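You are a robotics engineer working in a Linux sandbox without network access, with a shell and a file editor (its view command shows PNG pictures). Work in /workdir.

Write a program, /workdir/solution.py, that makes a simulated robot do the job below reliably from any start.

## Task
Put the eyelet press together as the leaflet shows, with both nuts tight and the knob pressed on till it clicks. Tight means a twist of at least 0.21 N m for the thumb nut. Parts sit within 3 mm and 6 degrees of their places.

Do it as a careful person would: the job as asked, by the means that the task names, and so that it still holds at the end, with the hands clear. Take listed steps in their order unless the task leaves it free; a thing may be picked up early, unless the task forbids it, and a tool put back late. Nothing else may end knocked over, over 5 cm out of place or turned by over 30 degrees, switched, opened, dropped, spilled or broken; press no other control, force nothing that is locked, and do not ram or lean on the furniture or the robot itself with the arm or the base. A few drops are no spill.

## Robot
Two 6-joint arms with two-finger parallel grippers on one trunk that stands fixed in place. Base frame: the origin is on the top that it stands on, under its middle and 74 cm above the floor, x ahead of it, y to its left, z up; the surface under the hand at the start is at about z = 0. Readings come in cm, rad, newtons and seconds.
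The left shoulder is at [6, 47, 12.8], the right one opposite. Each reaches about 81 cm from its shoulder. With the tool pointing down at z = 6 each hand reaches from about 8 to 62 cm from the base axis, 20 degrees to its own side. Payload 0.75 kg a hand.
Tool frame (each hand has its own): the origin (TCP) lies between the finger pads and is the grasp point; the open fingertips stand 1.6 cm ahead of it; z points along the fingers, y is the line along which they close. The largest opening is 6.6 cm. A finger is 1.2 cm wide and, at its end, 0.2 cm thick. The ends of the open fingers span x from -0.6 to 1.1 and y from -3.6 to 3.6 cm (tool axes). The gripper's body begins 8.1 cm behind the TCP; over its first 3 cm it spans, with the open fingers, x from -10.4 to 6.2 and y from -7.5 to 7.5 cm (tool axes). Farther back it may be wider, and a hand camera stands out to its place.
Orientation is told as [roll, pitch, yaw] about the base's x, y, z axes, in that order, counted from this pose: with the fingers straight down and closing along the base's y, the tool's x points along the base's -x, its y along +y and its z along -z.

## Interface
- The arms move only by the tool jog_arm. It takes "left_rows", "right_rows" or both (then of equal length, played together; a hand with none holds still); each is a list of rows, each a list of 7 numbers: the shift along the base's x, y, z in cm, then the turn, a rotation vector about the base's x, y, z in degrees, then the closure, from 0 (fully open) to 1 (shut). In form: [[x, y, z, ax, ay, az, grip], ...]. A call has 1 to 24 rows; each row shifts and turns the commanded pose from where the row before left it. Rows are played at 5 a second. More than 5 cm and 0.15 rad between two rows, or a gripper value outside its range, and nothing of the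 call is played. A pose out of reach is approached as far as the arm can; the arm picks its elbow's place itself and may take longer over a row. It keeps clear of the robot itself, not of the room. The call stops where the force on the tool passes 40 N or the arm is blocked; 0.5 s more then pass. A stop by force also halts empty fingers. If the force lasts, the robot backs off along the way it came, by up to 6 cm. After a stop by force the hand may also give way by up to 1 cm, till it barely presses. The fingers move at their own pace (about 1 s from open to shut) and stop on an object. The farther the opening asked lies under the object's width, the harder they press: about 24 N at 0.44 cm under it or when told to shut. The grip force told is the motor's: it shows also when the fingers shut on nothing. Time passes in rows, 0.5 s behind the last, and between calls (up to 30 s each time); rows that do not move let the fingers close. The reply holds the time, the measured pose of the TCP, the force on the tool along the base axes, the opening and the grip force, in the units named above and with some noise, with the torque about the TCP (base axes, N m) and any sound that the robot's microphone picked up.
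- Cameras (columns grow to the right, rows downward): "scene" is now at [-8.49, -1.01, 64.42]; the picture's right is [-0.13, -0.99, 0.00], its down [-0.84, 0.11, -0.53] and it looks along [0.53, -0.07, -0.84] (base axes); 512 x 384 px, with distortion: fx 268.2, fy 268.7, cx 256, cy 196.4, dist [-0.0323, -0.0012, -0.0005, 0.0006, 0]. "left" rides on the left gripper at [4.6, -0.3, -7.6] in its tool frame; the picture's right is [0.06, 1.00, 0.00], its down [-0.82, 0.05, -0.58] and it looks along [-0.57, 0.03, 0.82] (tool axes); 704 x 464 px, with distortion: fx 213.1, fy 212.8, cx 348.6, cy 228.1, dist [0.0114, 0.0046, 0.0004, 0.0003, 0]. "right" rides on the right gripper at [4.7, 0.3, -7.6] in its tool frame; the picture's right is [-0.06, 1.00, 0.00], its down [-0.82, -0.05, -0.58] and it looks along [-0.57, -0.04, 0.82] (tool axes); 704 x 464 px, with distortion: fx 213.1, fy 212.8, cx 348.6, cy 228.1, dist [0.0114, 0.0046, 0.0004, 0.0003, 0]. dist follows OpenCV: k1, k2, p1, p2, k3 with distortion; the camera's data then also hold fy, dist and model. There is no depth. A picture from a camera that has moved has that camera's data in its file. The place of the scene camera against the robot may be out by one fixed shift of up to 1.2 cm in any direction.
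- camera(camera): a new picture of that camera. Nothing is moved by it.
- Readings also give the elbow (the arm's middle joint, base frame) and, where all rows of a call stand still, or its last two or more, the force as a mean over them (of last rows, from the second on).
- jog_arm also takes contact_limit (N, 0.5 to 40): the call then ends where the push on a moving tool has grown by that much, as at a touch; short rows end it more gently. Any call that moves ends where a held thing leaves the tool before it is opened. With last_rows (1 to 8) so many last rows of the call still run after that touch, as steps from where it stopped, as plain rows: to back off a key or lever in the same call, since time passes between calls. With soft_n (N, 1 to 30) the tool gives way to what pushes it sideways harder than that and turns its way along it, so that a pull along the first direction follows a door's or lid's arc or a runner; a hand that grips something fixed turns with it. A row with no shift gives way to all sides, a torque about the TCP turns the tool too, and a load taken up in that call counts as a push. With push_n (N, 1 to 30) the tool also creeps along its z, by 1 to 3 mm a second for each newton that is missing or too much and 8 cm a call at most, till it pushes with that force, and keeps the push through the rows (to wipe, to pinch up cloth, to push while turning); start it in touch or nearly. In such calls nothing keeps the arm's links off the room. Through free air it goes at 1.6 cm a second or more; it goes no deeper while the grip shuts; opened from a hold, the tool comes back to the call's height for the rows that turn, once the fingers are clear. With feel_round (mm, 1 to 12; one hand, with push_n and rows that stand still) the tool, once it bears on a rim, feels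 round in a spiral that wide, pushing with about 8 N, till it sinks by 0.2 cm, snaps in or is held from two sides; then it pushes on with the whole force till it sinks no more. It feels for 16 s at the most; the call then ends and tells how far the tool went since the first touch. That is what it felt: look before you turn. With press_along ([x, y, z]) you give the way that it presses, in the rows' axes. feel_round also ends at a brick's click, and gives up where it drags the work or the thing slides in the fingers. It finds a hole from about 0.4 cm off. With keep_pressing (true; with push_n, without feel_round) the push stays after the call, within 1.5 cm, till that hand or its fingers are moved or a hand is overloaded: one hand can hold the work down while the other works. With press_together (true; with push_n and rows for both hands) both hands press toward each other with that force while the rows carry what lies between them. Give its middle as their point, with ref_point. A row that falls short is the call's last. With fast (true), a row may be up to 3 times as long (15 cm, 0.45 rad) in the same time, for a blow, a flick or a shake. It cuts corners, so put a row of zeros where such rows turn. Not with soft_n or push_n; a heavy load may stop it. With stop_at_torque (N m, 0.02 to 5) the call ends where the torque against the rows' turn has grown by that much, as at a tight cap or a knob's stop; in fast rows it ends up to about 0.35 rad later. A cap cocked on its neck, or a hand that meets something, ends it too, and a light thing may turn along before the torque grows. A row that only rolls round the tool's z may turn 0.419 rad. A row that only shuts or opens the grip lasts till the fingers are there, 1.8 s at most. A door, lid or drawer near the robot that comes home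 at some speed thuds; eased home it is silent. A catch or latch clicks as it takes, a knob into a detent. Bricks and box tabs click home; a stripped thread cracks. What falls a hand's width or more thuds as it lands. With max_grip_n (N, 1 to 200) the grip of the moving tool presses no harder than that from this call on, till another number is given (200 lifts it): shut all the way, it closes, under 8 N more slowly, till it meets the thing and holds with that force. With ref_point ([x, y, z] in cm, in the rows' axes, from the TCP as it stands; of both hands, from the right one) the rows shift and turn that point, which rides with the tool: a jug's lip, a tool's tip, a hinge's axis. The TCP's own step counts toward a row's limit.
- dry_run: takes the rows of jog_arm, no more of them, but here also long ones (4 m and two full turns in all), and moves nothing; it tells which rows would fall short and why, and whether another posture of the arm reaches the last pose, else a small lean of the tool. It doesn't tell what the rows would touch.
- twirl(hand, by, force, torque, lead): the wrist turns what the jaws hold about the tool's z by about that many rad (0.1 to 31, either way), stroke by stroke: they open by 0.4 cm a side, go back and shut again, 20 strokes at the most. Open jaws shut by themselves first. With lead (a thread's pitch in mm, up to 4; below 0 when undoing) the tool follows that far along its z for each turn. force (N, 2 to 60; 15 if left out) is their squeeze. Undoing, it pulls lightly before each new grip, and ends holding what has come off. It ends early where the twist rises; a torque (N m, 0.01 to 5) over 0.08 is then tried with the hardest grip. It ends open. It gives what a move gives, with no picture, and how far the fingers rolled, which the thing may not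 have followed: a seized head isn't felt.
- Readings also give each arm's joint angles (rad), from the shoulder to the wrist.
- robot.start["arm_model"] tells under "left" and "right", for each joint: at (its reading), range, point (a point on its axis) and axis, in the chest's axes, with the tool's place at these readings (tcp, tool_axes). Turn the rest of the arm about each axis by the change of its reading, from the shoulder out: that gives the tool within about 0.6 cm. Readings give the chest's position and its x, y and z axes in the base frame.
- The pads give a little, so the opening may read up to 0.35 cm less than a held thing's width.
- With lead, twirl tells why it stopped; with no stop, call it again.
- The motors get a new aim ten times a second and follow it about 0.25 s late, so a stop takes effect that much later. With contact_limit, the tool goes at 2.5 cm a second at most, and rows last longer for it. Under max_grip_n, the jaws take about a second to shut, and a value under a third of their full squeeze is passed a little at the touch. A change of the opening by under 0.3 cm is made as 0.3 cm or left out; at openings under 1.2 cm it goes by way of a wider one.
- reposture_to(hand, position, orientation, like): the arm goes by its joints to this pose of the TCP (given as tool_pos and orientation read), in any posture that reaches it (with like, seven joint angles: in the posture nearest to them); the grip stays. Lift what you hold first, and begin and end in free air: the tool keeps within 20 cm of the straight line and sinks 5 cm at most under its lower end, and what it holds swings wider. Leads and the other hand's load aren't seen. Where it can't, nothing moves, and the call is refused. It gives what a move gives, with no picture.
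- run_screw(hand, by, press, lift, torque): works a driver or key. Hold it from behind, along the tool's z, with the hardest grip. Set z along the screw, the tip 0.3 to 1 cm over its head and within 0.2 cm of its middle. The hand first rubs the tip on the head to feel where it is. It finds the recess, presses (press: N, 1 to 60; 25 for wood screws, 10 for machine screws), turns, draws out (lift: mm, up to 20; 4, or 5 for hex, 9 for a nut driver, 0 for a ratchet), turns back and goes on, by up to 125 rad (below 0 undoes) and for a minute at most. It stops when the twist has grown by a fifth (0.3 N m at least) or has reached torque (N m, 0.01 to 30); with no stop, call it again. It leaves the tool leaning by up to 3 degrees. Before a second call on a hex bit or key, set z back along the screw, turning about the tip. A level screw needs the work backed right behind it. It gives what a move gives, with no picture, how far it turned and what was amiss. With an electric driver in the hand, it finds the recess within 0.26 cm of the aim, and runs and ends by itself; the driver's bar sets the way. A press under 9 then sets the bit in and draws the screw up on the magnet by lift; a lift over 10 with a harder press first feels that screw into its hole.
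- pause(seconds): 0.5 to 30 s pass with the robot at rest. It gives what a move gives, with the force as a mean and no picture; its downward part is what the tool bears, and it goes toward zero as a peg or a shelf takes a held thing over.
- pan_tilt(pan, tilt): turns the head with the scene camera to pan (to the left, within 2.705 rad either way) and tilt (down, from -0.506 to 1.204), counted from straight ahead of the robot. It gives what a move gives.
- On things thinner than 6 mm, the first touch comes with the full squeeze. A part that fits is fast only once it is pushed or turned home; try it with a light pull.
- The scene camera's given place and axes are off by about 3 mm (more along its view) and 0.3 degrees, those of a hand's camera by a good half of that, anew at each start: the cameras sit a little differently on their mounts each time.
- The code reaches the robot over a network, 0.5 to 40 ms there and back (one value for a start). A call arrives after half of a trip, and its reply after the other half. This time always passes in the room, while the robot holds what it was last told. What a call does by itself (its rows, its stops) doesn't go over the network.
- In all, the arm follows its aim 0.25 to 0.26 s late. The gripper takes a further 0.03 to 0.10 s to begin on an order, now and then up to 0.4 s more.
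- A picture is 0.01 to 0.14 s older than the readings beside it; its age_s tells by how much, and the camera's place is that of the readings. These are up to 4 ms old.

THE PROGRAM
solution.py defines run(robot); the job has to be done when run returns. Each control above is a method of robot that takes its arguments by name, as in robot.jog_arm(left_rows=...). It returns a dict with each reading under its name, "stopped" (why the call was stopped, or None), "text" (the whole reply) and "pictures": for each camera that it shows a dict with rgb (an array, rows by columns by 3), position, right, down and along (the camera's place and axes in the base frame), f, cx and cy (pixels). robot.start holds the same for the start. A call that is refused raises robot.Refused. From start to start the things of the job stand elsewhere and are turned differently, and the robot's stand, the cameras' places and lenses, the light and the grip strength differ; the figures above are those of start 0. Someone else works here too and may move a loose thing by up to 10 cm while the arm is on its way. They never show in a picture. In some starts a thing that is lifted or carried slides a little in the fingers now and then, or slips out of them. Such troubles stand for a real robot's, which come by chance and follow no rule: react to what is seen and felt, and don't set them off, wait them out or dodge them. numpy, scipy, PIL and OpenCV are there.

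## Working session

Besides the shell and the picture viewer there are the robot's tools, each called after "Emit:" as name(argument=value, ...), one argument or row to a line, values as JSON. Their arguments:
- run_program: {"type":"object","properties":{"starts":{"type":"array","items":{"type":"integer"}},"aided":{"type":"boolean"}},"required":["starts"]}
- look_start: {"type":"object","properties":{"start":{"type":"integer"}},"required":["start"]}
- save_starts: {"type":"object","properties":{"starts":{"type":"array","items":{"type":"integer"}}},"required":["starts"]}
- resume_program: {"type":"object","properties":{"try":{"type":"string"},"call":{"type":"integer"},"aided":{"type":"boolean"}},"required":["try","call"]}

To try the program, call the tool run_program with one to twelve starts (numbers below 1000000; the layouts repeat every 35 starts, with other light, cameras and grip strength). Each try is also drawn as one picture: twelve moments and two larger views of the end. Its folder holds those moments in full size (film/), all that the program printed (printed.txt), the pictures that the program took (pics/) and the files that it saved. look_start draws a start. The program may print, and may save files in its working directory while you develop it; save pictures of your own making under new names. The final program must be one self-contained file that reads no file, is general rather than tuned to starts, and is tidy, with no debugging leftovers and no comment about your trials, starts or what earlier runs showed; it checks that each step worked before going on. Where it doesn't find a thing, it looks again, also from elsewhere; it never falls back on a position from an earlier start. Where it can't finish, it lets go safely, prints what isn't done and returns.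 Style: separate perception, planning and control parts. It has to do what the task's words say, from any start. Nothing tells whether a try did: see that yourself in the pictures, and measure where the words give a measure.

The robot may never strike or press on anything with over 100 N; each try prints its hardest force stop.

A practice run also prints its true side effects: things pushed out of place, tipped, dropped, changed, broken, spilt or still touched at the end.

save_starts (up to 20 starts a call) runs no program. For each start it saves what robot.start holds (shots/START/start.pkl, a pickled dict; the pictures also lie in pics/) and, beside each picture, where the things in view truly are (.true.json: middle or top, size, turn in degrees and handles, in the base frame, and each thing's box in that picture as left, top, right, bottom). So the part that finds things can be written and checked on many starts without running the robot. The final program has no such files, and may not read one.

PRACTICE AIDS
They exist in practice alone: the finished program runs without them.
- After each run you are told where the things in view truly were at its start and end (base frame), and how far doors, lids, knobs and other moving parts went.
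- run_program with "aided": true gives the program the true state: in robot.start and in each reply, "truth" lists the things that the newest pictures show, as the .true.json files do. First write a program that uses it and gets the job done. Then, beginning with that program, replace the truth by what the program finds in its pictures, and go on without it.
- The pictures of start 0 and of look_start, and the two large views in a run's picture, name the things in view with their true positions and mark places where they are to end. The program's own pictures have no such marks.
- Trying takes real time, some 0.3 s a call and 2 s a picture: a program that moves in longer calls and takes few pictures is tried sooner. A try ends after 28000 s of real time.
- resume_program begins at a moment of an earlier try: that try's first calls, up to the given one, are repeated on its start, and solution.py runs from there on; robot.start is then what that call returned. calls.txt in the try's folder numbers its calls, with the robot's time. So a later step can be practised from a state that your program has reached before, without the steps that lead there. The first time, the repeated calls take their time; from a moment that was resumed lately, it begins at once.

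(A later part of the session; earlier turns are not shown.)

View /workdir/view/a.png

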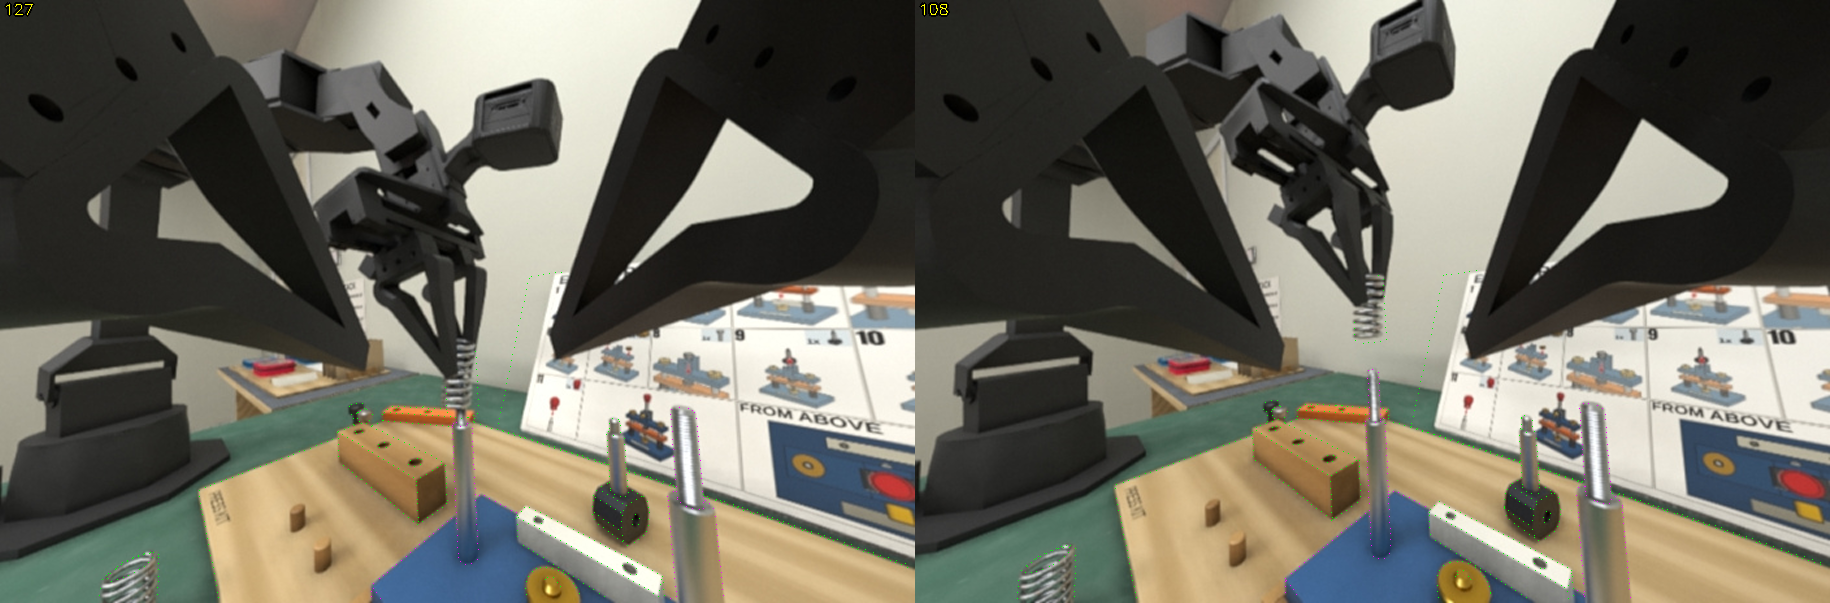

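```bash
cd /workdir && ls && wc -l src/*.py dev/*.py && cat src/a_geom.py src/b_parts.py
```

```text
dev
mk.py
pics
runs
shots
show.py
solution.py
src
start0
tr.sh
view
   257 src/a_geom.py
   189 src/b_parts.py
   105 src/c_robot.py
   272 src/d_vision.py
    39 src/e_world.py
   294 src/f_plan.py
   197 src/g_control.py
   165 src/h_task.py
    15 dev/aid.py
    34 dev/calib.py
    66 dev/fit0.py
    72 dev/lib.py
    14 dev/mont.py
   214 dev/old_geom.py
    28 dev/shapes0.py
    17 dev/survey.py
     8 dev/survey2.py
    14 dev/t1.py
    65 dev/t10.py
    13 dev/t11.py
    21 dev/t12.py
     7 dev/t13.py
    29 dev/t14.py
    28 dev/t15.py
    12 dev/t16.py
    11 dev/t17.py
    12 dev/t18.py
    17 dev/t19.py
    16 dev/t2.py
     4 dev/t20.py
     8 dev/t21.py
     7 dev/t22.py
    10 dev/t23.py
    18 dev/t3.py
    15 dev/t4.py
     5 dev/t5.py
    10 dev/t6.py
     9 dev/t7.py
     6 dev/t8.py
    27 dev/t9.py
    86 dev/wrap.py
    23 dev/x1.py
    15 dev/x10.py
    17 dev/x2.py
    12 dev/x3.py
    21 dev/x4.py
    20 dev/x5.py
    25 dev/x6.py
    26 dev/x7.py
    27 dev/x8.py
    16 dev/x9.py
    53 dev/x_lib.py
  2691 total
import itertools
import math
from dataclasses import dataclass, field
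from functools import cached_property, lru_cache

import cv2
import numpy as np

# ======================================================================================
# Geometry. Lengths are in cm, angles in rad, poses are 4 x 4 matrices.
# ======================================================================================

EX, EY, EZ = np.eye(3)
DEG = np.pi / 180
norm = np.linalg.norm


def unit(v):
    v = np.asarray(v, float)
    return v / np.maximum(norm(v, axis=-1, keepdims=True), 1e-12)


def rot(vector):
    return cv2.Rodrigues(np.asarray(vector, float))[0]


def rotvec(matrix):
    return cv2.Rodrigues(np.ascontiguousarray(matrix[:3, :3]))[0].ravel()


def pose(position=(0, 0, 0), rotation=None):
    T = np.eye(4)
    T[:3, 3] = position
    if rotation is not None:
        T[:3, :3] = rotation
    return T


def inv(T):
    return pose(-T[:3, :3].T @ T[:3, 3], T[:3, :3].T)


def apply(T, points):
    return np.asarray(points) @ T[:3, :3].T + T[:3, 3]


def shifted(T, shift):
    return pose(T[:3, 3] + shift, T[:3, :3])


def nudged(T, step):
    """T shifted by step[:3] and turned about its own origin by step[3:], in world axes."""
    return pose(T[:3, 3] + step[:3], rot(step[3:]) @ T[:3, :3])


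def gap(A, B):
    """The step that nudges pose A to pose B."""
    return np.r_[B[:3, 3] - A[:3, 3], rotvec(B[:3, :3] @ A[:3, :3].T)]


def swing(a, b):
    """The shortest rotation that takes direction a to direction b."""
    a, b = unit(a), unit(b)
    axis = np.cross(a, b)
    if norm(axis) < 1e-9:
        axis = np.cross(a, EX if abs(a[0]) < 0.9 else EY)
    return rot(unit(axis) * angle_between(a, b))


def angle_between(a, b):
    return float(np.arccos(np.clip(unit(a) @ unit(b), -1, 1)))


def yaw_of(T):
    return float(np.arctan2(T[1, 0], T[0, 0]))


class Shape:
    """A rigid thing made of convex blocks and cylinders, with the edges that a camera sees."""

    FACES = 12

    def __init__(self, spacing=0.08):
        self.spacing = spacing
        self.blocks = np.zeros((0, self.FACES, 4))   # face normals and offsets
        self.cylinders = np.zeros((0, 5))            # middle, half length, radius
        self.edges = np.zeros((0, 14))               # point, tangent, two normals, two weights
        self.flanks = np.zeros((0, 7))               # x, y, z, radius, normal (out, up), weight
        self.corners = np.zeros((0, 3))

    def _edge(self, points, tangent, normal_a, normal_b, outline, crease):
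        n = len(points)
        columns = [np.broadcast_to(c, (n, 3)) for c in (points, tangent, normal_a, normal_b)]
        rows = np.hstack(columns + [np.broadcast_to([outline, crease], (n, 2))])
        self.edges = np.vstack([self.edges, rows])

    def _steps(self, length):
        n = max(1, int(round(length / self.spacing)))
        return (np.arange(n)[:, None] + 0.5) / n

    def line(self, a, b, normal_a, normal_b, outline=1.0, crease=1.0):
        a, b = np.asarray(a, float), np.asarray(b, float)
        self._edge(a + self._steps(norm(b - a)) * (b - a), unit(b - a), normal_a, normal_b,
                   outline, crease)
        return self

    def ring(self, centre, normal, radius, weight=1.0):
        """The rim of a hole in a flat face."""
        phi = 2 * np.pi * self._steps(2 * np.pi * radius)
        u, v, _ = swing(EZ, normal).T
        out = np.cos(phi) * u + np.sin(phi) * v
        self._edge(centre + radius * out, np.cross(normal, out), normal, normal, weight, weight)
        return self

    def loft(self, bottom, top, weight=1.0, crease=0.5):
        """A convex block between two polygons that have equally many corners."""
        bottom, top = np.asarray(bottom, float), np.asarray(top, float)
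        n, middle = len(bottom), (bottom + top).mean(0) / 2
        faces = [np.array([bottom[i - 1], bottom[i], top[i], top[i - 1]]) for i in range(n)]
        planes = []
        for face in faces + [bottom, top]:
            normal = unit(np.cross(face, np.roll(face, -1, 0)).sum(0))
            normal *= np.sign(normal @ (face.mean(0) - middle))
            planes.append(np.r_[normal, (face @ normal).max()])
        planes = np.array(planes)
        self.blocks = np.vstack([self.blocks, planes[None, np.arange(self.FACES) % (n + 2)]])
        self.corners = np.vstack([self.corners, bottom, top])
        for i in range(n):
            for a, b, other in ((bottom[i - 1], bottom[i], n), (top[i - 1], top[i], n + 1),
                                (bottom[i], top[i], (i + 1) % n)):
                self.line(a, b, planes[i, :3], planes[other, :3], weight, weight * crease)
        return self

    def box(self, x, y, z, **weights):
        plan = [(x[0], y[0]), (x[1], y[0]), (x[1], y[1]), (x[0], y[1])]
        return self.loft([(*p, z[0]) for p in plan], [(*p, z[1]) for p in plan], **weights)

    def lathe(self, profile, at=(0, 0), weight=1.0, crease=0.5):
        """A turned solid about an upright axis; profile lists (radius, z) from the bottom up."""
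        profile = np.array([(0, profile[0][1]), *profile, (0, profile[-1][1])], float)
        runs = np.diff(profile, axis=0)
        normals = unit(runs[:, ::-1] * [1, -1])
        for start, run, normal in zip(profile, runs, normals):
            if run[1] > 0:
                radius, z = start + run / 2
                row = [*at, z, run[1] / 2, radius - abs(run[0]) / 2]
                self.cylinders = np.vstack([self.cylinders, row])
                rows = [[*at, z, r, *normal, weight] for r, z in start + self._steps(norm(run)) * run]
                self.flanks = np.vstack([self.flanks, rows])
        for (radius, z), below, above in zip(profile[1:], normals, normals[1:]):
            phi = 2 * np.pi * self._steps(2 * np.pi * radius)
            out = np.cos(phi) * EX + np.sin(phi) * EY
            circle = np.r_[at, z] + radius * out
            sharp = below @ above < 0.3
            self._edge(circle, np.cross(EZ, out), below[0] * out + below[1] * EZ,
                       above[0] * out + above[1] * EZ, weight, weight * crease * sharp)
            self.corners = np.vstack([self.corners, circle[::max(1, len(circle) // 16)]])
        return self

    def contour(self, eye):
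        """Points, tangents, outward normals and weights of the edges that face the eye."""
        e = self.edges
        sight = unit(eye - e[:, :3])
        a, b = (sight * e[:, 6:9]).sum(1), (sight * e[:, 9:12]).sum(1)
        outline = (a > 0) != (b > 0)
        weight = np.where(outline, e[:, 12], e[:, 13] * (np.minimum(a, b) > 0.12))
        outward = (e[:, 6:9] + e[:, 9:12]) * outline[:, None]
        found = [np.c_[e[:, :6], outward, weight]]
        f = self.flanks
        to_eye = eye - f[:, :3]
        cosine = (f[:, 3] - f[:, 5] / f[:, 4] * to_eye[:, 2]) / (norm(to_eye[:, :2], axis=1) + 1e-9)
        f, to_eye, cosine = (v[np.abs(cosine) < 1] for v in (f, to_eye, cosine))
        for side in (-1, 1):
            phi = (np.arctan2(to_eye[:, 1], to_eye[:, 0]) + side * np.arccos(cosine))[:, None]
            out = np.cos(phi) * EX + np.sin(phi) * EY
            found.append(np.c_[f[:, :3] + f[:, 3:4] * out, f[:, 4:5] * EZ - f[:, 5:6] * out,
                               f[:, 4:5] * out + f[:, 5:6] * EZ, f[:, 6]])
        found = np.vstack([rows[rows[:, 9] > 0] for rows in found])
        return found[:, :3], found[:, 3:6], found[:, 6:9], found[:, 9]

    def entry(self, eye, points, grow):
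        """How far along each sight line from eye to a point (1 at the point) the shape begins."""
        ray = points - eye
        planes, c = self.blocks, self.cylinders
        speed = planes[..., :3] @ ray.T + 1e-12
        t = (planes[..., 3] + grow - planes[..., :3] @ eye)[..., None] / speed
        near, far = np.where(speed < 0, t, 0).max(1), np.where(speed > 0, t, np.inf).min(1)

        start, climb = eye - c[:, :3], ray[:, 2] + 1e-12
        t0, t1 = ((side * (c[:, 3:4] + grow) - start[:, 2:]) / climb for side in (-1, 1))
        a, b = (ray[:, :2] ** 2).sum(1) + 1e-12, start[:, :2] @ ray[:, :2].T
        outside = (start[:, :2] ** 2).sum(1) - (c[:, 4] + grow) ** 2
        root = np.sqrt(np.maximum(b ** 2 - a * outside[:, None], 0))
        near = np.vstack([near, np.maximum(np.minimum(t0, t1), (-b - root) / a)]).clip(0)
        far = np.vstack([far, np.minimum(np.maximum(t0, t1), (root - b) / a)])
        return np.where(near < far, near, np.inf).min(0)

    def distance(self, points):
        """A lower bound of each point's distance from the shape; below zero inside it."""
        planes, c = self.blocks, self.cylinders
        from_blocks = (planes[..., :3] @ points.T - planes[..., 3:]).max(1)
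        across = np.hypot(points[:, 0] - c[:, :1], points[:, 1] - c[:, 1:2]) - c[:, 4:]
        along = np.abs(points[:, 2] - c[:, 2:3]) - c[:, 3:4]
        from_cylinders = np.where((across > 0) & (along > 0), np.hypot(across, along),
                                  np.maximum(across, along))
        return np.vstack([from_blocks, from_cylinders]).min(0)

    @cached_property
    def middle(self):
        return (self.corners.min(0) + self.corners.max(0)) / 2

    @cached_property
    def radius(self):
        return norm(self.corners - self.middle, axis=1).max()

    @cached_property
    def skeleton(self):
        """The corners, and points along the edges and flanks, for collision checks."""
        f = self.flanks
        sides = [f[:, :3] + f[:, 3:4] * out for out in (EX, EY, -EX, -EY)]
        points = np.vstack([self.edges[:, :3], *sides])
        kept = np.unique(np.round(points / 0.8), axis=0, return_index=True)[1]
        return np.vstack([self.corners, points[kept]])


class Body:
    """A shape at a pose. Moving things keep at least berth away from it."""

    def __init__(self, shape, at, berth=0.15):
        self.shape, self.pose, self.berth = shape, at, berth

    @property
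    def middle(self):
        return apply(self.pose, self.shape.middle)

    @property
    def corners(self):
        return apply(self.pose, self.shape.corners)

    @property
    def skeleton(self):
        return apply(self.pose, self.shape.skeleton)

    def local(self, points):
        return (points - self.pose[:3, 3]) @ self.pose[:3, :3]

    def distance(self, points):
        return self.shape.distance(self.local(points))

    def hides(self, eye, points, grow):
        """Which points the body, grown by a margin, hides from the eye."""
        ray, to_middle = points - eye, self.middle - eye
        nearest = (ray @ to_middle / (ray * ray).sum(1)).clip(0, 1)
        hidden = norm(nearest[:, None] * ray - to_middle, axis=1) < self.shape.radius + grow
        if hidden.any():
            hidden[hidden] = self.shape.entry(self.local(eye), self.local(points[hidden]), grow) < 1
        return hidden


# ======================================================================================
# The kit. Each part goes in along its own -z, with its leading end at z = 0.
# ======================================================================================

BOARD_TOP = 0.9
BOARD_X, BOARD_Y = (-11.5, 21.5), (-38, 38)
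POSTS = (6.2, -6.2)
BED_TOP, SHOULDER, STUD_TOP = 2.2, 11.2, 14.8
PIVOT = 4.8


def bed_shape():
    shape = Shape(0.1).box((-5.5, 5.5), (-9.5, 9.5), (0, BED_TOP)).ring(BED_TOP * EZ, EZ, 0.65)
    for y in POSTS:
        shape.lathe([(0.7, BED_TOP), (0.7, SHOULDER - 0.06), (0.64, SHOULDER), (0.4, SHOULDER),
                     (0.4, STUD_TOP - 0.1), (0.3, STUD_TOP)], (0, y))
        shape.lathe([(0.3, BED_TOP), (0.3, BED_TOP + 1.3)], (3.8, np.sign(y) * 2.8), weight=0.3)
    label = [(x, y, BED_TOP) for x, y in ((-4.9, -4), (-3.5, -4), (-3.5, 4), (-4.9, 4))]
    for i in range(4):
        shape.line(label[i - 1], label[i], EZ, EZ)
    return shape


def board_shape():
    """The board with its die block, pegs, pin rest and cleats, in the frame of the bed."""
    shape = Shape(0.2).box(BOARD_X, BOARD_Y, (-BOARD_TOP, 0), weight=0.5)
    shape.box((1.2, 4.8), (13.5, 30.5), (0, 4.0), weight=0.3)
    for y in (16, 22, 28):
        shape.ring(np.array([3, y, 4.0]), EZ, 0.72, weight=0.5)
    for y in (17, 23):
        shape.lathe([(0.6, 0), (0.6, 2.0)], (-6, y), weight=0)
    shape.box((3.3, 6.8), (-26.9, -25.1), (0, 2.0), weight=0)
    for side in (-1, 1):
        shape.box((-6.6, 6.6), (side * 7.5, side * 10.7), (0, 0.8), weight=0)
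    return shape


def leaflet_shape():
    section = [(0, 0), (19.3, 0), (13.6, 26.5)]
    return Shape(0.3).loft(*([(x, y, z) for x, z in section] for y in (-21, 21)), crease=0)


def bar_shape(width, length, height, holes):
    shape = Shape().box((-width / 2, width / 2), (-length / 2, length / 2), (0, height))
    for y, radius in holes:
        shape.ring(y * EY + height * EZ, EZ, radius).ring(y * EY, -EZ, radius)
    return shape


def head_shape():
    shape = bar_shape(4.2, 16.4, 1.8, [(-6.2, 0.45), (0, 0.65), (6.2, 0.45)])
    for side in (-1, 1):
        shape.box((side * 1.3, side * 2.1), (-1.6, 1.6), (1.8, 6.2))
        shape.ring(side * 2.1 * EX + PIVOT * EZ, side * EX, 0.45)
        shape.ring(side * 1.3 * EX + PIVOT * EZ, -side * EX, 0.45)
    return shape


def lever_shape():
    half = [(1.1, 0), (1.69, 0.48), (2.0, 1.5), (1.69, 2.68), (1.1, 3.1)]
    section = half + [(-y, z) for y, z in reversed(half)]
    shape = Shape().loft(*([(x, y, z) for y, z in section] for x in (-1.24, 1.24)))
    shape.lathe([(0.65, 3.1), (0.65, 7.92), (0.57, 8.0), (0.4, 8.0), (0.4, 9.1), (0.3, 9.2)])
    for side in (-1, 1):
        shape.ring(side * 1.24 * EX + 1.5 * EZ, side * EX, 0.47)
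    return shape


def turned_shape(profile, top_hole=0.0, bottom_hole=0.0):
    shape = Shape(0.06).lathe(profile)
    if top_hole:
        shape.ring(profile[-1][1] * EZ, EZ, top_hole)
    if bottom_hole:
        shape.ring(np.zeros(3), -EZ, bottom_hole)
    return shape


def tipped(degrees, about=EY):
    return rot(about * degrees * DEG)


def turns(count, either_way_up=False):
    """The rotations about its middle that leave a part as it was."""
    spins = [rot(EZ * 2 * np.pi * i / count) for i in range(count)]
    return spins + [spin @ tipped(180) for spin in spins if either_way_up]


@dataclass(eq=False)
class Kind:
    name: str
    shape: Shape
    colours: tuple
    turns: list     # its symmetries
    rests: list     # the ways in which it can lie on a flat surface, upright first
    holds: list     # where the pads may take it: height on its axis, closing direction, width

    @property
    def is_round(self):
        return len(self.turns) > 4

    @cached_property
    def symmetries(self):
        return [pose(self.shape.middle - R @ self.shape.middle, R) for R in self.turns]


UPRIGHT, LYING, INVERTED = tipped(0), tipped(90), tipped(180)

EDGE_GUIDE = Kind(
    "edge guide", bar_shape(1.4, 8.4, 1.8, [(-2.8, 0.35), (2.8, 0.35)]), ("cream",),
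    turns(2, True), [UPRIGHT, LYING, tipped(90, EX)], [(0.9, EX, 1.4), (0.9, EZ, 1.8)])
BOTTOM_DIE = Kind(
    "bottom die",
    turned_shape([(0.5, 0), (0.6, 0.1), (0.6, 1.4), (1.4, 1.4), (1.4, 2.9), (1.3, 3.0),
                  (0.5, 3.0), (0.3, 3.4)]),
    ("brass",), turns(24), [UPRIGHT, LYING, tipped(31), tipped(158)], [(2.2, EY, 2.8)])
SPRING = Kind(
    "return spring", turned_shape([(1.0, 0), (1.12, 0.1), (1.12, 4.5), (1.0, 4.6)], 0.88, 0.88),
    ("grey",), turns(24, True), [UPRIGHT, LYING], [(3.3, EY, 2.3)])
RAM = Kind(
    "ram bar", bar_shape(3.2, 16.4, 1.6, [(-6.2, 0.75), (0, 0.65), (6.2, 0.75)]), ("orange",),
    turns(2, True), [UPRIGHT, LYING, tipped(90, EX)], [(0.8, EX, 3.2), (0.8, EZ, 1.6)])
TOP_DIE = Kind(
    "top die", turned_shape([(0.5, 0), (0.6, 0.1), (0.6, 3.6), (1.2, 3.6), (1.2, 4.5), (1.1, 4.6)]),
    ("grey",), turns(24), [UPRIGHT, tipped(80), INVERTED], [(4.1, EY, 2.4)])
HEAD = Kind(
    "press head", head_shape(), ("blue",), turns(2), [UPRIGHT, LYING, INVERTED, tipped(146, EX)],
    [(4.0, EX, 4.2)])
NUT = Kind(
    "thumb nut", turned_shape([(0.85, 0), (0.85, 0.4), (1.4, 0.4), (1.4, 1.5)], 0.43, 0.43),
    ("brass",), turns(24), [UPRIGHT, tipped(20), tipped(45), LYING, INVERTED], [(0.95, EY, 2.8)])
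PLUNGER = Kind(
    "plunger",
    turned_shape([(0.5, 0), (0.6, 0.1), (0.6, 3.85), (1.05, 3.85), (1.05, 4.9), (0.95, 5.0)]),
    ("grey",), turns(24), [UPRIGHT, tipped(83), INVERTED], [(4.4, EY, 2.1)])
LEVER = Kind(
    "cam lever", lever_shape(), ("grey",), turns(2), [UPRIGHT, LYING, tipped(103, EX)],
    [(5.6, rot(EZ * a * DEG) @ EX, 1.3) for a in range(0, 180, 30)])
PIN = Kind(
    "pivot pin",
    turned_shape([(0.3, 0), (0.4, 0.1), (0.4, 4.8), (0.8, 4.8), (0.8, 6.42), (0.72, 6.5)]),
    ("brass", "grey"), turns(24), [tipped(117), tipped(88)], [(5.65, EY, 1.6)])
KNOB = Kind(
    "lever knob",
    turned_shape([(1.1, 0), (1.1, 1.3), (1.5, 1.8), (1.5, 3.0), (1.15, 3.6)], bottom_hole=0.43),
    ("red",), turns(24), [UPRIGHT, LYING, INVERTED], [(2.4, EY, 3.0)])


class Part(Body):
    """One part of the kit. Its pose is None while its place is not known."""

    def __init__(self, kind, at=None):
        super().__init__(kind.shape, at, berth=0.35)
        self.kind = kind

    def nearest_twin(self, at, target):
        """The pose that looks like at and is turned most nearly like target."""
        twin = max((at @ S for S in self.kind.symmetries),
                   key=lambda T: np.trace(T[:3, :3].T @ target[:3, :3]))
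        if self.kind.is_round:
            twin[:3, :3] = swing(target[:3, 2], twin[:3, 2]) @ target[:3, :3]
        return twin


@dataclass(eq=False)
class Step:
    """One step of the leaflet."""

    kind: Kind
    seat: np.ndarray        # the part's place, in the frame of the bed
    gates: tuple            # how far short of its place it has to thread into or onto something
    drop: float = 0.0       # how far short of its place it may be let go, to slide home by itself
    host: Kind = None       # the part whose hole or rod takes it, where that is not the bed


LEAFLET = [
    Step(EDGE_GUIDE, pose([3.8, 0, BED_TOP]), (1.3,)),
    Step(BOTTOM_DIE, pose([0, 0, 0.8]), (1.4,)),
    *(Step(SPRING, pose([0, y, BED_TOP]), (12.6, 9.0), 2.0) for y in POSTS),
    Step(RAM, pose([0, 0, 6.8]), (8.0, 4.4)),
    Step(TOP_DIE, pose([0, 0, 4.8]), (3.6,), 1.0, RAM),
    Step(HEAD, pose([0, 0, SHOULDER]), (3.6,)),
    *(Step(NUT, pose([0, y, 13.0]), (1.8,), 1.0) for y in POSTS),
    Step(PLUNGER, pose([0, 0, 9.4]), (8.0, 3.6), 3.0, HEAD),
    Step(LEVER, pose([0, 0, 14.4]), (3.0,), 0.0, HEAD),
    Step(PIN, pose([2.7, 0, SHOULDER + PIVOT], tipped(-90)), (4.8,), 0.0, HEAD),
    Step(KNOB, pose([0, 0, 22.4]), (1.2,), 0.0, LEVER),
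]
```

```bash
cd /workdir && cat src/c_robot.py src/d_vision.py
```

```text
# ======================================================================================
# The robot: kinematics and bulk of an arm.
# ======================================================================================

FULL_OPENING = 6.6
FINGERTIP = 1.6
POINTING_DOWN = np.diag([-1.0, 1.0, -1.0])


@lru_cache(maxsize=None)
def finger_shape(side):
    def section(x0, x1, inner, thickness, z):
        y0, y1 = side * inner, side * (inner + thickness)
        return [(x0, y0, z), (x1, y0, z), (x1, y1, z), (x0, y1, z)]

    tip, root = section(-0.2, 0.805, 0.014, 0.17, 1.617), section(-2.2, 1.936, 0.566, 2.057, -4)
    knuckle, slide = section(-2.8, 3.2, 0.7, 2.1, -5.6), section(-2.8, 2.8, 0.7, 2.1, -8.1)
    return (Shape(0.1).loft(tip, root, crease=0).loft(root, knuckle, weight=0)
            .loft(knuckle, slide, weight=0))


def fingers_at(tool, opening):
    return [Body(finger_shape(side), tool @ pose(side * opening / 2 * EY), 1.2) for side in (-1, 1)]


GRIPPER = (Shape(0.8).box((-2.3, 2.1), (-7.5, 7.5), (-11, -8.1))
           .box((2, 6.2), (-0.9, 0.9), (-9.8, -7.6)).box((-10.6, -6), (-2.2, 2.2), (-13.7, -9))
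           .box((-6, -3), (-1.5, 1.5), (-12.5, -10.3)).box((-3.6, 2.4), (-2.8, 2.8), (-22, -11)))
FOREARM = Shape(0.8).box((-2, 32), (-3.5, 3.5), (-3, 3)).box((-4, 4), (-5.5, 5.5), (-3, 3))
UPPER_ARM = Shape(0.8).box((-2.5, 2.5), (-3, 3), (0, 33)).box((-3, 3), (-5.5, 5.5), (-5, 6))
ARM_BASE = (Shape(0.8).lathe([(10.5, 0), (10.5, 1.2), (7, 1.2), (7, 8)])
            .box((-20, -6), (-6, 6), (0, 5)))
MAST = Body(Shape(0.8).lathe([(6, 0), (6, 8), (3.5, 8), (3.5, 50)]), pose(), 1.5)
TABLE = Body(Shape(50).box((-15, 75), (-90, 90), (-3, 0)), pose())


class Linkage:
    """The six joints of one arm, in the posture with the elbow up and the wrist bent down."""

    UPPER, BEND, FORE, HAND = 30.585, 0.196, 30.0, 19.98
    LOWEST = np.array([-3.0, -1.7, 0.5, -2.9, 0.2, -2.95])
    HIGHEST = np.array([3.0, 1.17, 2.95, 2.9, 2.14, 2.95])
    FLANGE = rot(EY * np.pi / 2)

    def __init__(self, side):
        self.shoulder = np.array([6, 47 * side, 12.8])

    def frames(self, q):
        """The poses of upper arm, forearm and tool."""
        waist = rot(EZ * q[0])
        upper = pose(self.shoulder, waist @ rot(EY * q[1]))
        elbow = apply(upper, self.UPPER * np.array([math.sin(self.BEND), 0, math.cos(self.BEND)]))
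        fore = pose(elbow, waist @ rot(EY * (q[1] + q[2] - np.pi / 2)))
        hand = fore[:3, :3] @ rot(EX * q[3]) @ rot(EY * q[4]) @ rot(EX * q[5])
        tcp = apply(fore, self.FORE * EX) + self.HAND * hand[:, 0]
        return upper, fore, pose(tcp, hand @ self.FLANGE)

    def tool(self, q):
        return self.frames(q)[2]

    def joints(self, tool):
        """The joint angles for a tool pose; the elbow is straight where it is out of reach."""
        x, y, z = tool[:3, 3] - self.HAND * tool[:3, 2] - self.shoulder
        waist, out = math.atan2(y, x), math.hypot(x, y)
        a, b = self.UPPER, self.FORE
        c = min(max(math.hypot(out, z), 1.0), a + b - 1e-6)
        lift = math.atan2(out, z) - math.acos((a * a + c * c - b * b) / (2 * a * c)) - self.BEND
        elbow = np.pi - math.acos((a * a + b * b - c * c) / (2 * a * b)) + self.BEND
        fore = rot(EZ * waist) @ rot(EY * (lift + elbow - np.pi / 2))
        m = fore.T @ tool[:3, :3] @ self.FLANGE.T
        return np.array([waist, lift, elbow, math.atan2(m[1, 0], -m[2, 0]),
                         math.atan2(math.hypot(m[1, 0], m[2, 0]), m[0, 0]),
                         math.atan2(m[0, 1], m[0, 2])])

    def jacobian(self, q):
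        here = self.tool(q)
        return np.array([gap(here, self.tool(q + 1e-3 * e)) / 1e-3 for e in np.eye(6)]).T

    def slack(self, q):
        """How far the joints trail their commands when they turn down and when they turn up."""
        def height(q):
            _, fore, tool = self.frames(q)
            return fore[2, 3] / 30 + 0.78 * fore[2, 0] + 0.19 * tool[2, 2]

        weight = (np.array([height(q + 1e-3 * e) for e in np.eye(6)]) - height(q)) / 1e-3
        sag = weight * [0, 14.2, 12.3, 46, 19.8, 0]
        friction = [5.9, 2.1, 5.6, 1.4, 2.0, 4.8] + np.abs(sag) * [0, 0.49, 0.27, 0.3, 0, 0]
        return np.array([sag - friction, sag + friction]) / 1000

    def strain(self, tool):
        """How awkward a tool pose is: near zero when easy, infinite when out of range."""
        q = self.joints(tool)
        room = np.minimum(q - self.LOWEST, self.HIGHEST - q)
        if room.min() < 0:
            return np.inf
        return 3 * ((1 - room / 0.5).clip(0) ** 2).sum() + 0.3 * q[3] ** 2 + 0.06 * q[5] ** 2

    def bodies(self, tool, opening):
        """Both fingers, the gripper, the forearm, the upper arm and the base."""
        upper, fore, _ = self.frames(self.joints(tool))
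        return fingers_at(tool, opening) + [
            Body(GRIPPER, tool, 1.5), Body(FOREARM, fore, 1.5), Body(UPPER_ARM, upper, 1.0),
            Body(ARM_BASE, pose(self.shoulder * [1, 1, 0]), 0.3)]


# ======================================================================================
# Perception, first half: fitting known shapes to the edges in pictures.
# ======================================================================================

def spread(shift, turn):
    """The covariance of a pose, from its standard deviations in cm and degrees."""
    return np.diag(np.r_[np.broadcast_to(shift, 3), np.broadcast_to(turn, 3) * DEG] ** 2)


def camera_pose(picture):
    u, _, v = np.linalg.svd(np.c_[picture["right"], picture["down"], picture["along"]])
    return pose(picture["position"], u @ v)


class View:
    """One picture. Its camera sits at mount on a carrier, whose pose can be refined."""

    DIRECTIONS = 8

    def __init__(self, picture, carrier, mount, blinds):
        self.pose, self.mount = carrier, mount
        self.blinds = blinds    # the parts of the robot that may be in the way
        self.focal = np.array([picture["f"], picture.get("fy", picture["f"])])
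        self.centre = np.array([picture["cx"], picture["cy"]]) - 0.5
        self.dist = np.asarray(picture.get("dist", np.zeros(5)), float)
        self.rgb = np.asarray(picture["rgb"])
        self.size = np.array(self.rgb.shape[1::-1])

    @property
    def camera(self):
        return self.pose @ self.mount

    @property
    def eye(self):
        return self.camera[:3, 3]

    @cached_property
    def image(self):
        return cv2.GaussianBlur(self.rgb.astype(np.float32), (0, 0), 0.6)

    @cached_property
    def edge_distance(self):
        """For each direction of edge, every pixel's distance from one, in quarter pixels."""
        soft = cv2.GaussianBlur(np.sqrt(self.image + 10) * 16, (0, 0), 0.6)
        dx, dy = (cv2.Sobel(soft, -1, *order) for order in ((1, 0), (0, 1)))
        edges = cv2.Canny((8 * dx).astype(np.int16), (8 * dy).astype(np.int16), 110, 220,
                          L2gradient=True) > 0
        doubled = np.arctan2(2 * (dx * dy)[edges].sum(1), (dx * dx - dy * dy)[edges].sum(1))
        maps = []
        for i in range(self.DIRECTIONS):
            free = np.ones(edges.shape, np.uint8)
            free[edges] = np.cos(doubled - 2 * np.pi * i / self.DIRECTIONS) < 0.55
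            maps.append(cv2.distanceTransform(free, cv2.DIST_L2, 3))
        return (4 * np.array(maps)).clip(0, 255).astype(np.uint8)

    def project(self, points):
        """Pixels of world points; far outside the picture for points behind the camera."""
        local = apply(inv(self.camera), points)
        flat = local[..., :2] / np.maximum(local[..., 2:], 1e-3)
        r2 = np.minimum((flat ** 2).sum(-1, keepdims=True), 6)
        k1, k2, p1, p2, _ = self.dist
        skew = 2 * flat.clip(-3, 3) @ [[p2], [p1]]
        return (flat * (1 + k1 * r2 + k2 * r2 ** 2 + skew) + r2 * [p2, p1]) * self.focal + self.centre

    def slopes(self, points):
        """How each point's pixel changes as the point moves: n x 2 x 3."""
        camera = self.camera
        local = apply(inv(camera), points)[:, :, None]
        axes = camera[:3, :3].T
        return self.focal[:, None] * (axes[:2] - local[:, :2] / local[:, 2:] * axes[2]) / local[:, 2:]

    def on_level(self, pixel, z):
        """The point at height z that a pixel shows."""
        bent = (np.asarray(pixel, float) - self.centre) / self.focal
        flat = cv2.undistortPoints(bent.reshape(1, 1, 2), np.eye(3), self.dist).ravel()
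        ray = self.camera[:3, :3] @ np.r_[flat, 1]
        return self.eye + ray * (z - self.eye[2]) / min(ray[2], -1e-3)

    def shows(self, points, scenery):
        """Which points lie in the picture with nothing known in front of them."""
        pixels, eye = self.project(points), self.eye
        seen = ((pixels > 3) & (pixels < self.size - 4)).all(1)
        for bodies, grow in ((self.blinds[:2], 0.08), (self.blinds[2:], 0.5), (scenery, -0.02)):
            for body in bodies:
                if seen.any():
                    seen[seen] = ~body.hides(eye, points[seen], grow)
        return seen

    def find_edges(self, pixels, normals, reach):
        """The offset of the likeliest edge along each normal, and how distinct it is (0 to 1)."""
        steps = np.arange(-reach - 1, reach + 1.01, 0.5)
        at = (pixels[:, None] + normals[:, None] * steps[:, None]).astype(np.float32)
        profile = cv2.remap(self.image, at[..., 0], at[..., 1], cv2.INTER_CUBIC,
                            borderMode=cv2.BORDER_REPLICATE)
        contrast = norm(profile[:, 2:] - profile[:, :-2], axis=2)
        before, here, after = contrast[:, :-2], contrast[:, 1:-1], contrast[:, 2:]
        steps = steps[2:-2]
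        merit = ((here > before) & (here >= after)) * np.sqrt(here) * np.exp(-(steps / reach) ** 2)
        best = np.arange(len(pixels)), merit.argmax(1)
        bend = np.minimum(before[best] - 2 * here[best] + after[best], -1e-6)
        offset = steps[best[1]] + (0.25 * (before[best] - after[best]) / bend).clip(-0.5, 0.5)
        return offset, ((here[best] - 3) / 12).clip(0, 1) * (merit[best] > 0)


class Outline:
    """The edges of some bodies that one view shows, kept in the frame of the first body."""

    def __init__(self, view, bodies, scenery, step=3.0):
        self.view, self.anchor = view, bodies[0]
        found = []
        for body in bodies:
            points, tangents, outward, weights = body.shape.contour(body.local(view.eye))
            R = body.pose[:3, :3]
            found.append(np.c_[apply(body.pose, points), body.shape.spacing * tangents @ R.T,
                               outward @ R.T, weights])
        found = np.vstack(found)
        length = norm(view.project(found[:, :3] + found[:, 3:6]) - view.project(found[:, :3]), axis=1)
        found = found[np.diff(np.floor(np.cumsum(np.minimum(length / step, 1))), prepend=0) > 0]
        others = [body for body in scenery if body not in bodies]
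        found = found[view.shows(found[:, :3], [*bodies, *others])]
        R = self.anchor.pose[:3, :3]
        self.points, self.tangents = self.anchor.local(found[:, :3]), found[:, 3:6] @ R
        self.outward, self.weights = found[:, 6:9] @ R, found[:, 9]

    def __len__(self):
        return len(self.points)

    def in_picture(self, pivot=np.zeros(3)):
        """Pixels, normals, and the pixels' motion (n x 2 x 6) as the bodies move about a pivot."""
        points = apply(self.anchor.pose, self.points)
        slopes = self.view.slopes(points)
        along = np.einsum("nij,nj->ni", slopes, self.tangents @ self.anchor.pose[:3, :3].T)
        motion = np.concatenate([slopes, np.cross((points - pivot)[:, None], slopes)], axis=2)
        return self.view.project(points), unit(along[:, ::-1] * [1, -1]), motion

    def support(self):
        """The weight of the edges that the picture bears out, and that of all of them."""
        offset, distinct = self.view.find_edges(*self.in_picture()[:2], 2.0)
        return np.array([self.weights @ (distinct * np.exp(-offset ** 2 / 2)), self.weights.sum()])


class Alignment:
    """Moves one thing, a view or a body, till the bodies' edges lie on those in the pictures."""

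    def __init__(self, mover, views, bodies, scenery, covariance, step=3.0):
        self.mover, self.start, self.covariance = mover, mover.pose, covariance
        self.views, self.bodies, self.scenery, self.step = views, bodies, scenery, step
        self.sign = -1 if isinstance(mover, View) else 1
        self.information = np.zeros((6, 6))
        self.outlines = self._trace()

    def _trace(self):
        outlines = (Outline(view, self.bodies, self.scenery, self.step) for view in self.views)
        return [outline for outline in outlines if len(outline) > 3]

    def search(self, tries=600):
        """A wide search among random poses that narrows round the better ones."""
        if not self.outlines:
            return self
        root = np.linalg.cholesky(self.covariance)
        stride = 1 + sum(map(len, self.outlines)) // 220
        groups = []
        for outline in self.outlines:
            pixels, normals, motion = (v[::stride] for v in outline.in_picture(self.start[:3, 3]))
            direction = np.arctan2(normals[:, 1], normals[:, 0]) / np.pi * View.DIRECTIONS
            groups.append((outline.view, pixels, np.rint(direction).astype(int) % View.DIRECTIONS,
                           self.sign * motion @ root, outline.weights[::stride]))
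        total = sum(group[4].sum() for group in groups) + 5
        stiffness = sum(np.einsum("n,nij,nik->jk", g[4], g[3], g[3]) for g in groups) / total

        def merit(steps, blur):
            nearness = 1 / (1 + (np.arange(256, dtype=np.float32) / 4 / blur) ** 2)
            value = -0.003 * (steps ** 2).sum(1)
            for view, pixels, direction, motion, weights in groups:
                at = (pixels[:, :, None] + 0.5 + motion @ steps.T).astype(int)
                x, y = (at[:, i].clip(0, view.size[i] - 1) for i in range(2))
                value += weights @ nearness[view.edge_distance[direction[:, None], y, x]] / total
            return value

        random = np.random.default_rng(0)
        pool = np.zeros((1, 6))
        for stride_px, blur, kept in ((1e3, 4, 60), (5, 3, 40), (3, 2, 25), (2, 1.5, 12), (1, 1, 1)):
            mutation = np.linalg.cholesky(np.linalg.inv(np.eye(6) + stiffness / stride_px ** 2))
            offspring = random.choice(pool, tries) + random.normal(size=(tries, 6)) @ mutation.T
            pool = np.vstack([pool, offspring])
            pool = pool[np.argsort(-merit(pool, blur))[:kept]]
        self.mover.pose = nudged(self.start, root @ pool[0])
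        self.outlines = self._trace()
        return self

    def refine(self, reaches=(3, 2, 1.5)):
        """Robust least squares on edges found to a fraction of a pixel."""
        prior = np.linalg.inv(self.covariance)
        for reach in reaches if self.outlines else ():
            rows = []
            for outline in self.outlines:
                pixels, normals, motion = outline.in_picture(self.mover.pose[:3, 3])
                offset, distinct = outline.view.find_edges(pixels, normals, reach)
                rows.append(np.c_[self.sign * np.einsum("ni,nij->nj", normals, motion), offset,
                                  distinct * outline.weights])
            rows = np.vstack(rows)
            J, offset, step = rows[:, :6], rows[:, 6], np.zeros(6)
            pull = prior @ gap(self.mover.pose, self.start)
            for _ in range(4):
                weights = rows[:, 7] / (1 + ((offset - J @ step) / (0.5 * reach)) ** 2) ** 2
                self.information = J.T @ (J * weights[:, None])
                step = np.linalg.solve(self.information + prior, J.T @ (weights * offset) + pull)
            self.mover.pose = nudged(self.mover.pose, step)
        return self

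    @property
    def agreement(self):
        """The share of the edges that the pictures bear out."""
        borne, total = sum((outline.support() for outline in self.outlines), np.array([0, 3.0]))
        return borne / total


class Deviation:
    """How a hand's true pose differs from its readings, learnt from the hand's pictures.

    The state holds an offset for each joint, a shift of the whole arm against the bed, and a
    remainder that holds near the present pose only.
    """

    REMAINDER = spread(0.1, 0.2)

    def __init__(self, linkage):
        self.linkage = linkage
        self.state = np.zeros(15)
        self.covariance = np.diag(np.r_[DEG * np.array([0.8, 0.8, 0.8, 2, 2, 3]), 0.7, 0.7, 0.2,
                                        np.zeros(6)] ** 2)
        self.covariance[9:, 9:] = self.REMAINDER

    @property
    def _nudge(self):
        return self.state[9:] + np.r_[self.state[6:9], 0, 0, 0]

    def true_pose(self, q):
        return nudged(self.linkage.tool(q + self.state[:6]), self._nudge)

    def joints_for(self, true_pose):
        return self.linkage.joints(nudged(true_pose, -self._nudge)) - self.state[:6]

    def travel(self, turned):
        """Let the remainder fade as the joints turn."""
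        kept = np.r_[np.ones(9), np.full(6, math.exp(-turned / 0.5))]
        self.state *= kept
        self.covariance *= np.outer(kept, kept)
        self.covariance[9:, 9:] += (1 - kept[-1] ** 2) * self.REMAINDER

    def allow_slide(self, distance):
        """Allow for the board having slid on the table."""
        self.covariance[[0, 6, 7], [0, 6, 7]] += (distance * np.array([0.01, 1, 1])) ** 2

    def _effect(self, q):
        return np.hstack([self.linkage.jacobian(q + self.state[:6]), np.eye(6)[:, :3], np.eye(6)])

    def doubt(self, q):
        """The covariance of the true pose."""
        effect = self._effect(q)
        return effect @ self.covariance @ effect.T

    def learn(self, q, seen_pose, information):
        doubt = self.doubt(q)
        gain = self.covariance @ self._effect(q).T @ np.linalg.inv(doubt)
        for _ in range(3):
            self.state += gain @ gap(self.true_pose(q), seen_pose)
        left = np.linalg.inv(np.linalg.inv(doubt) + information)
        self.covariance -= gain @ (doubt - left) @ gain.T
        self.covariance[9:, 9:] += spread(0.03, 0.06)
```

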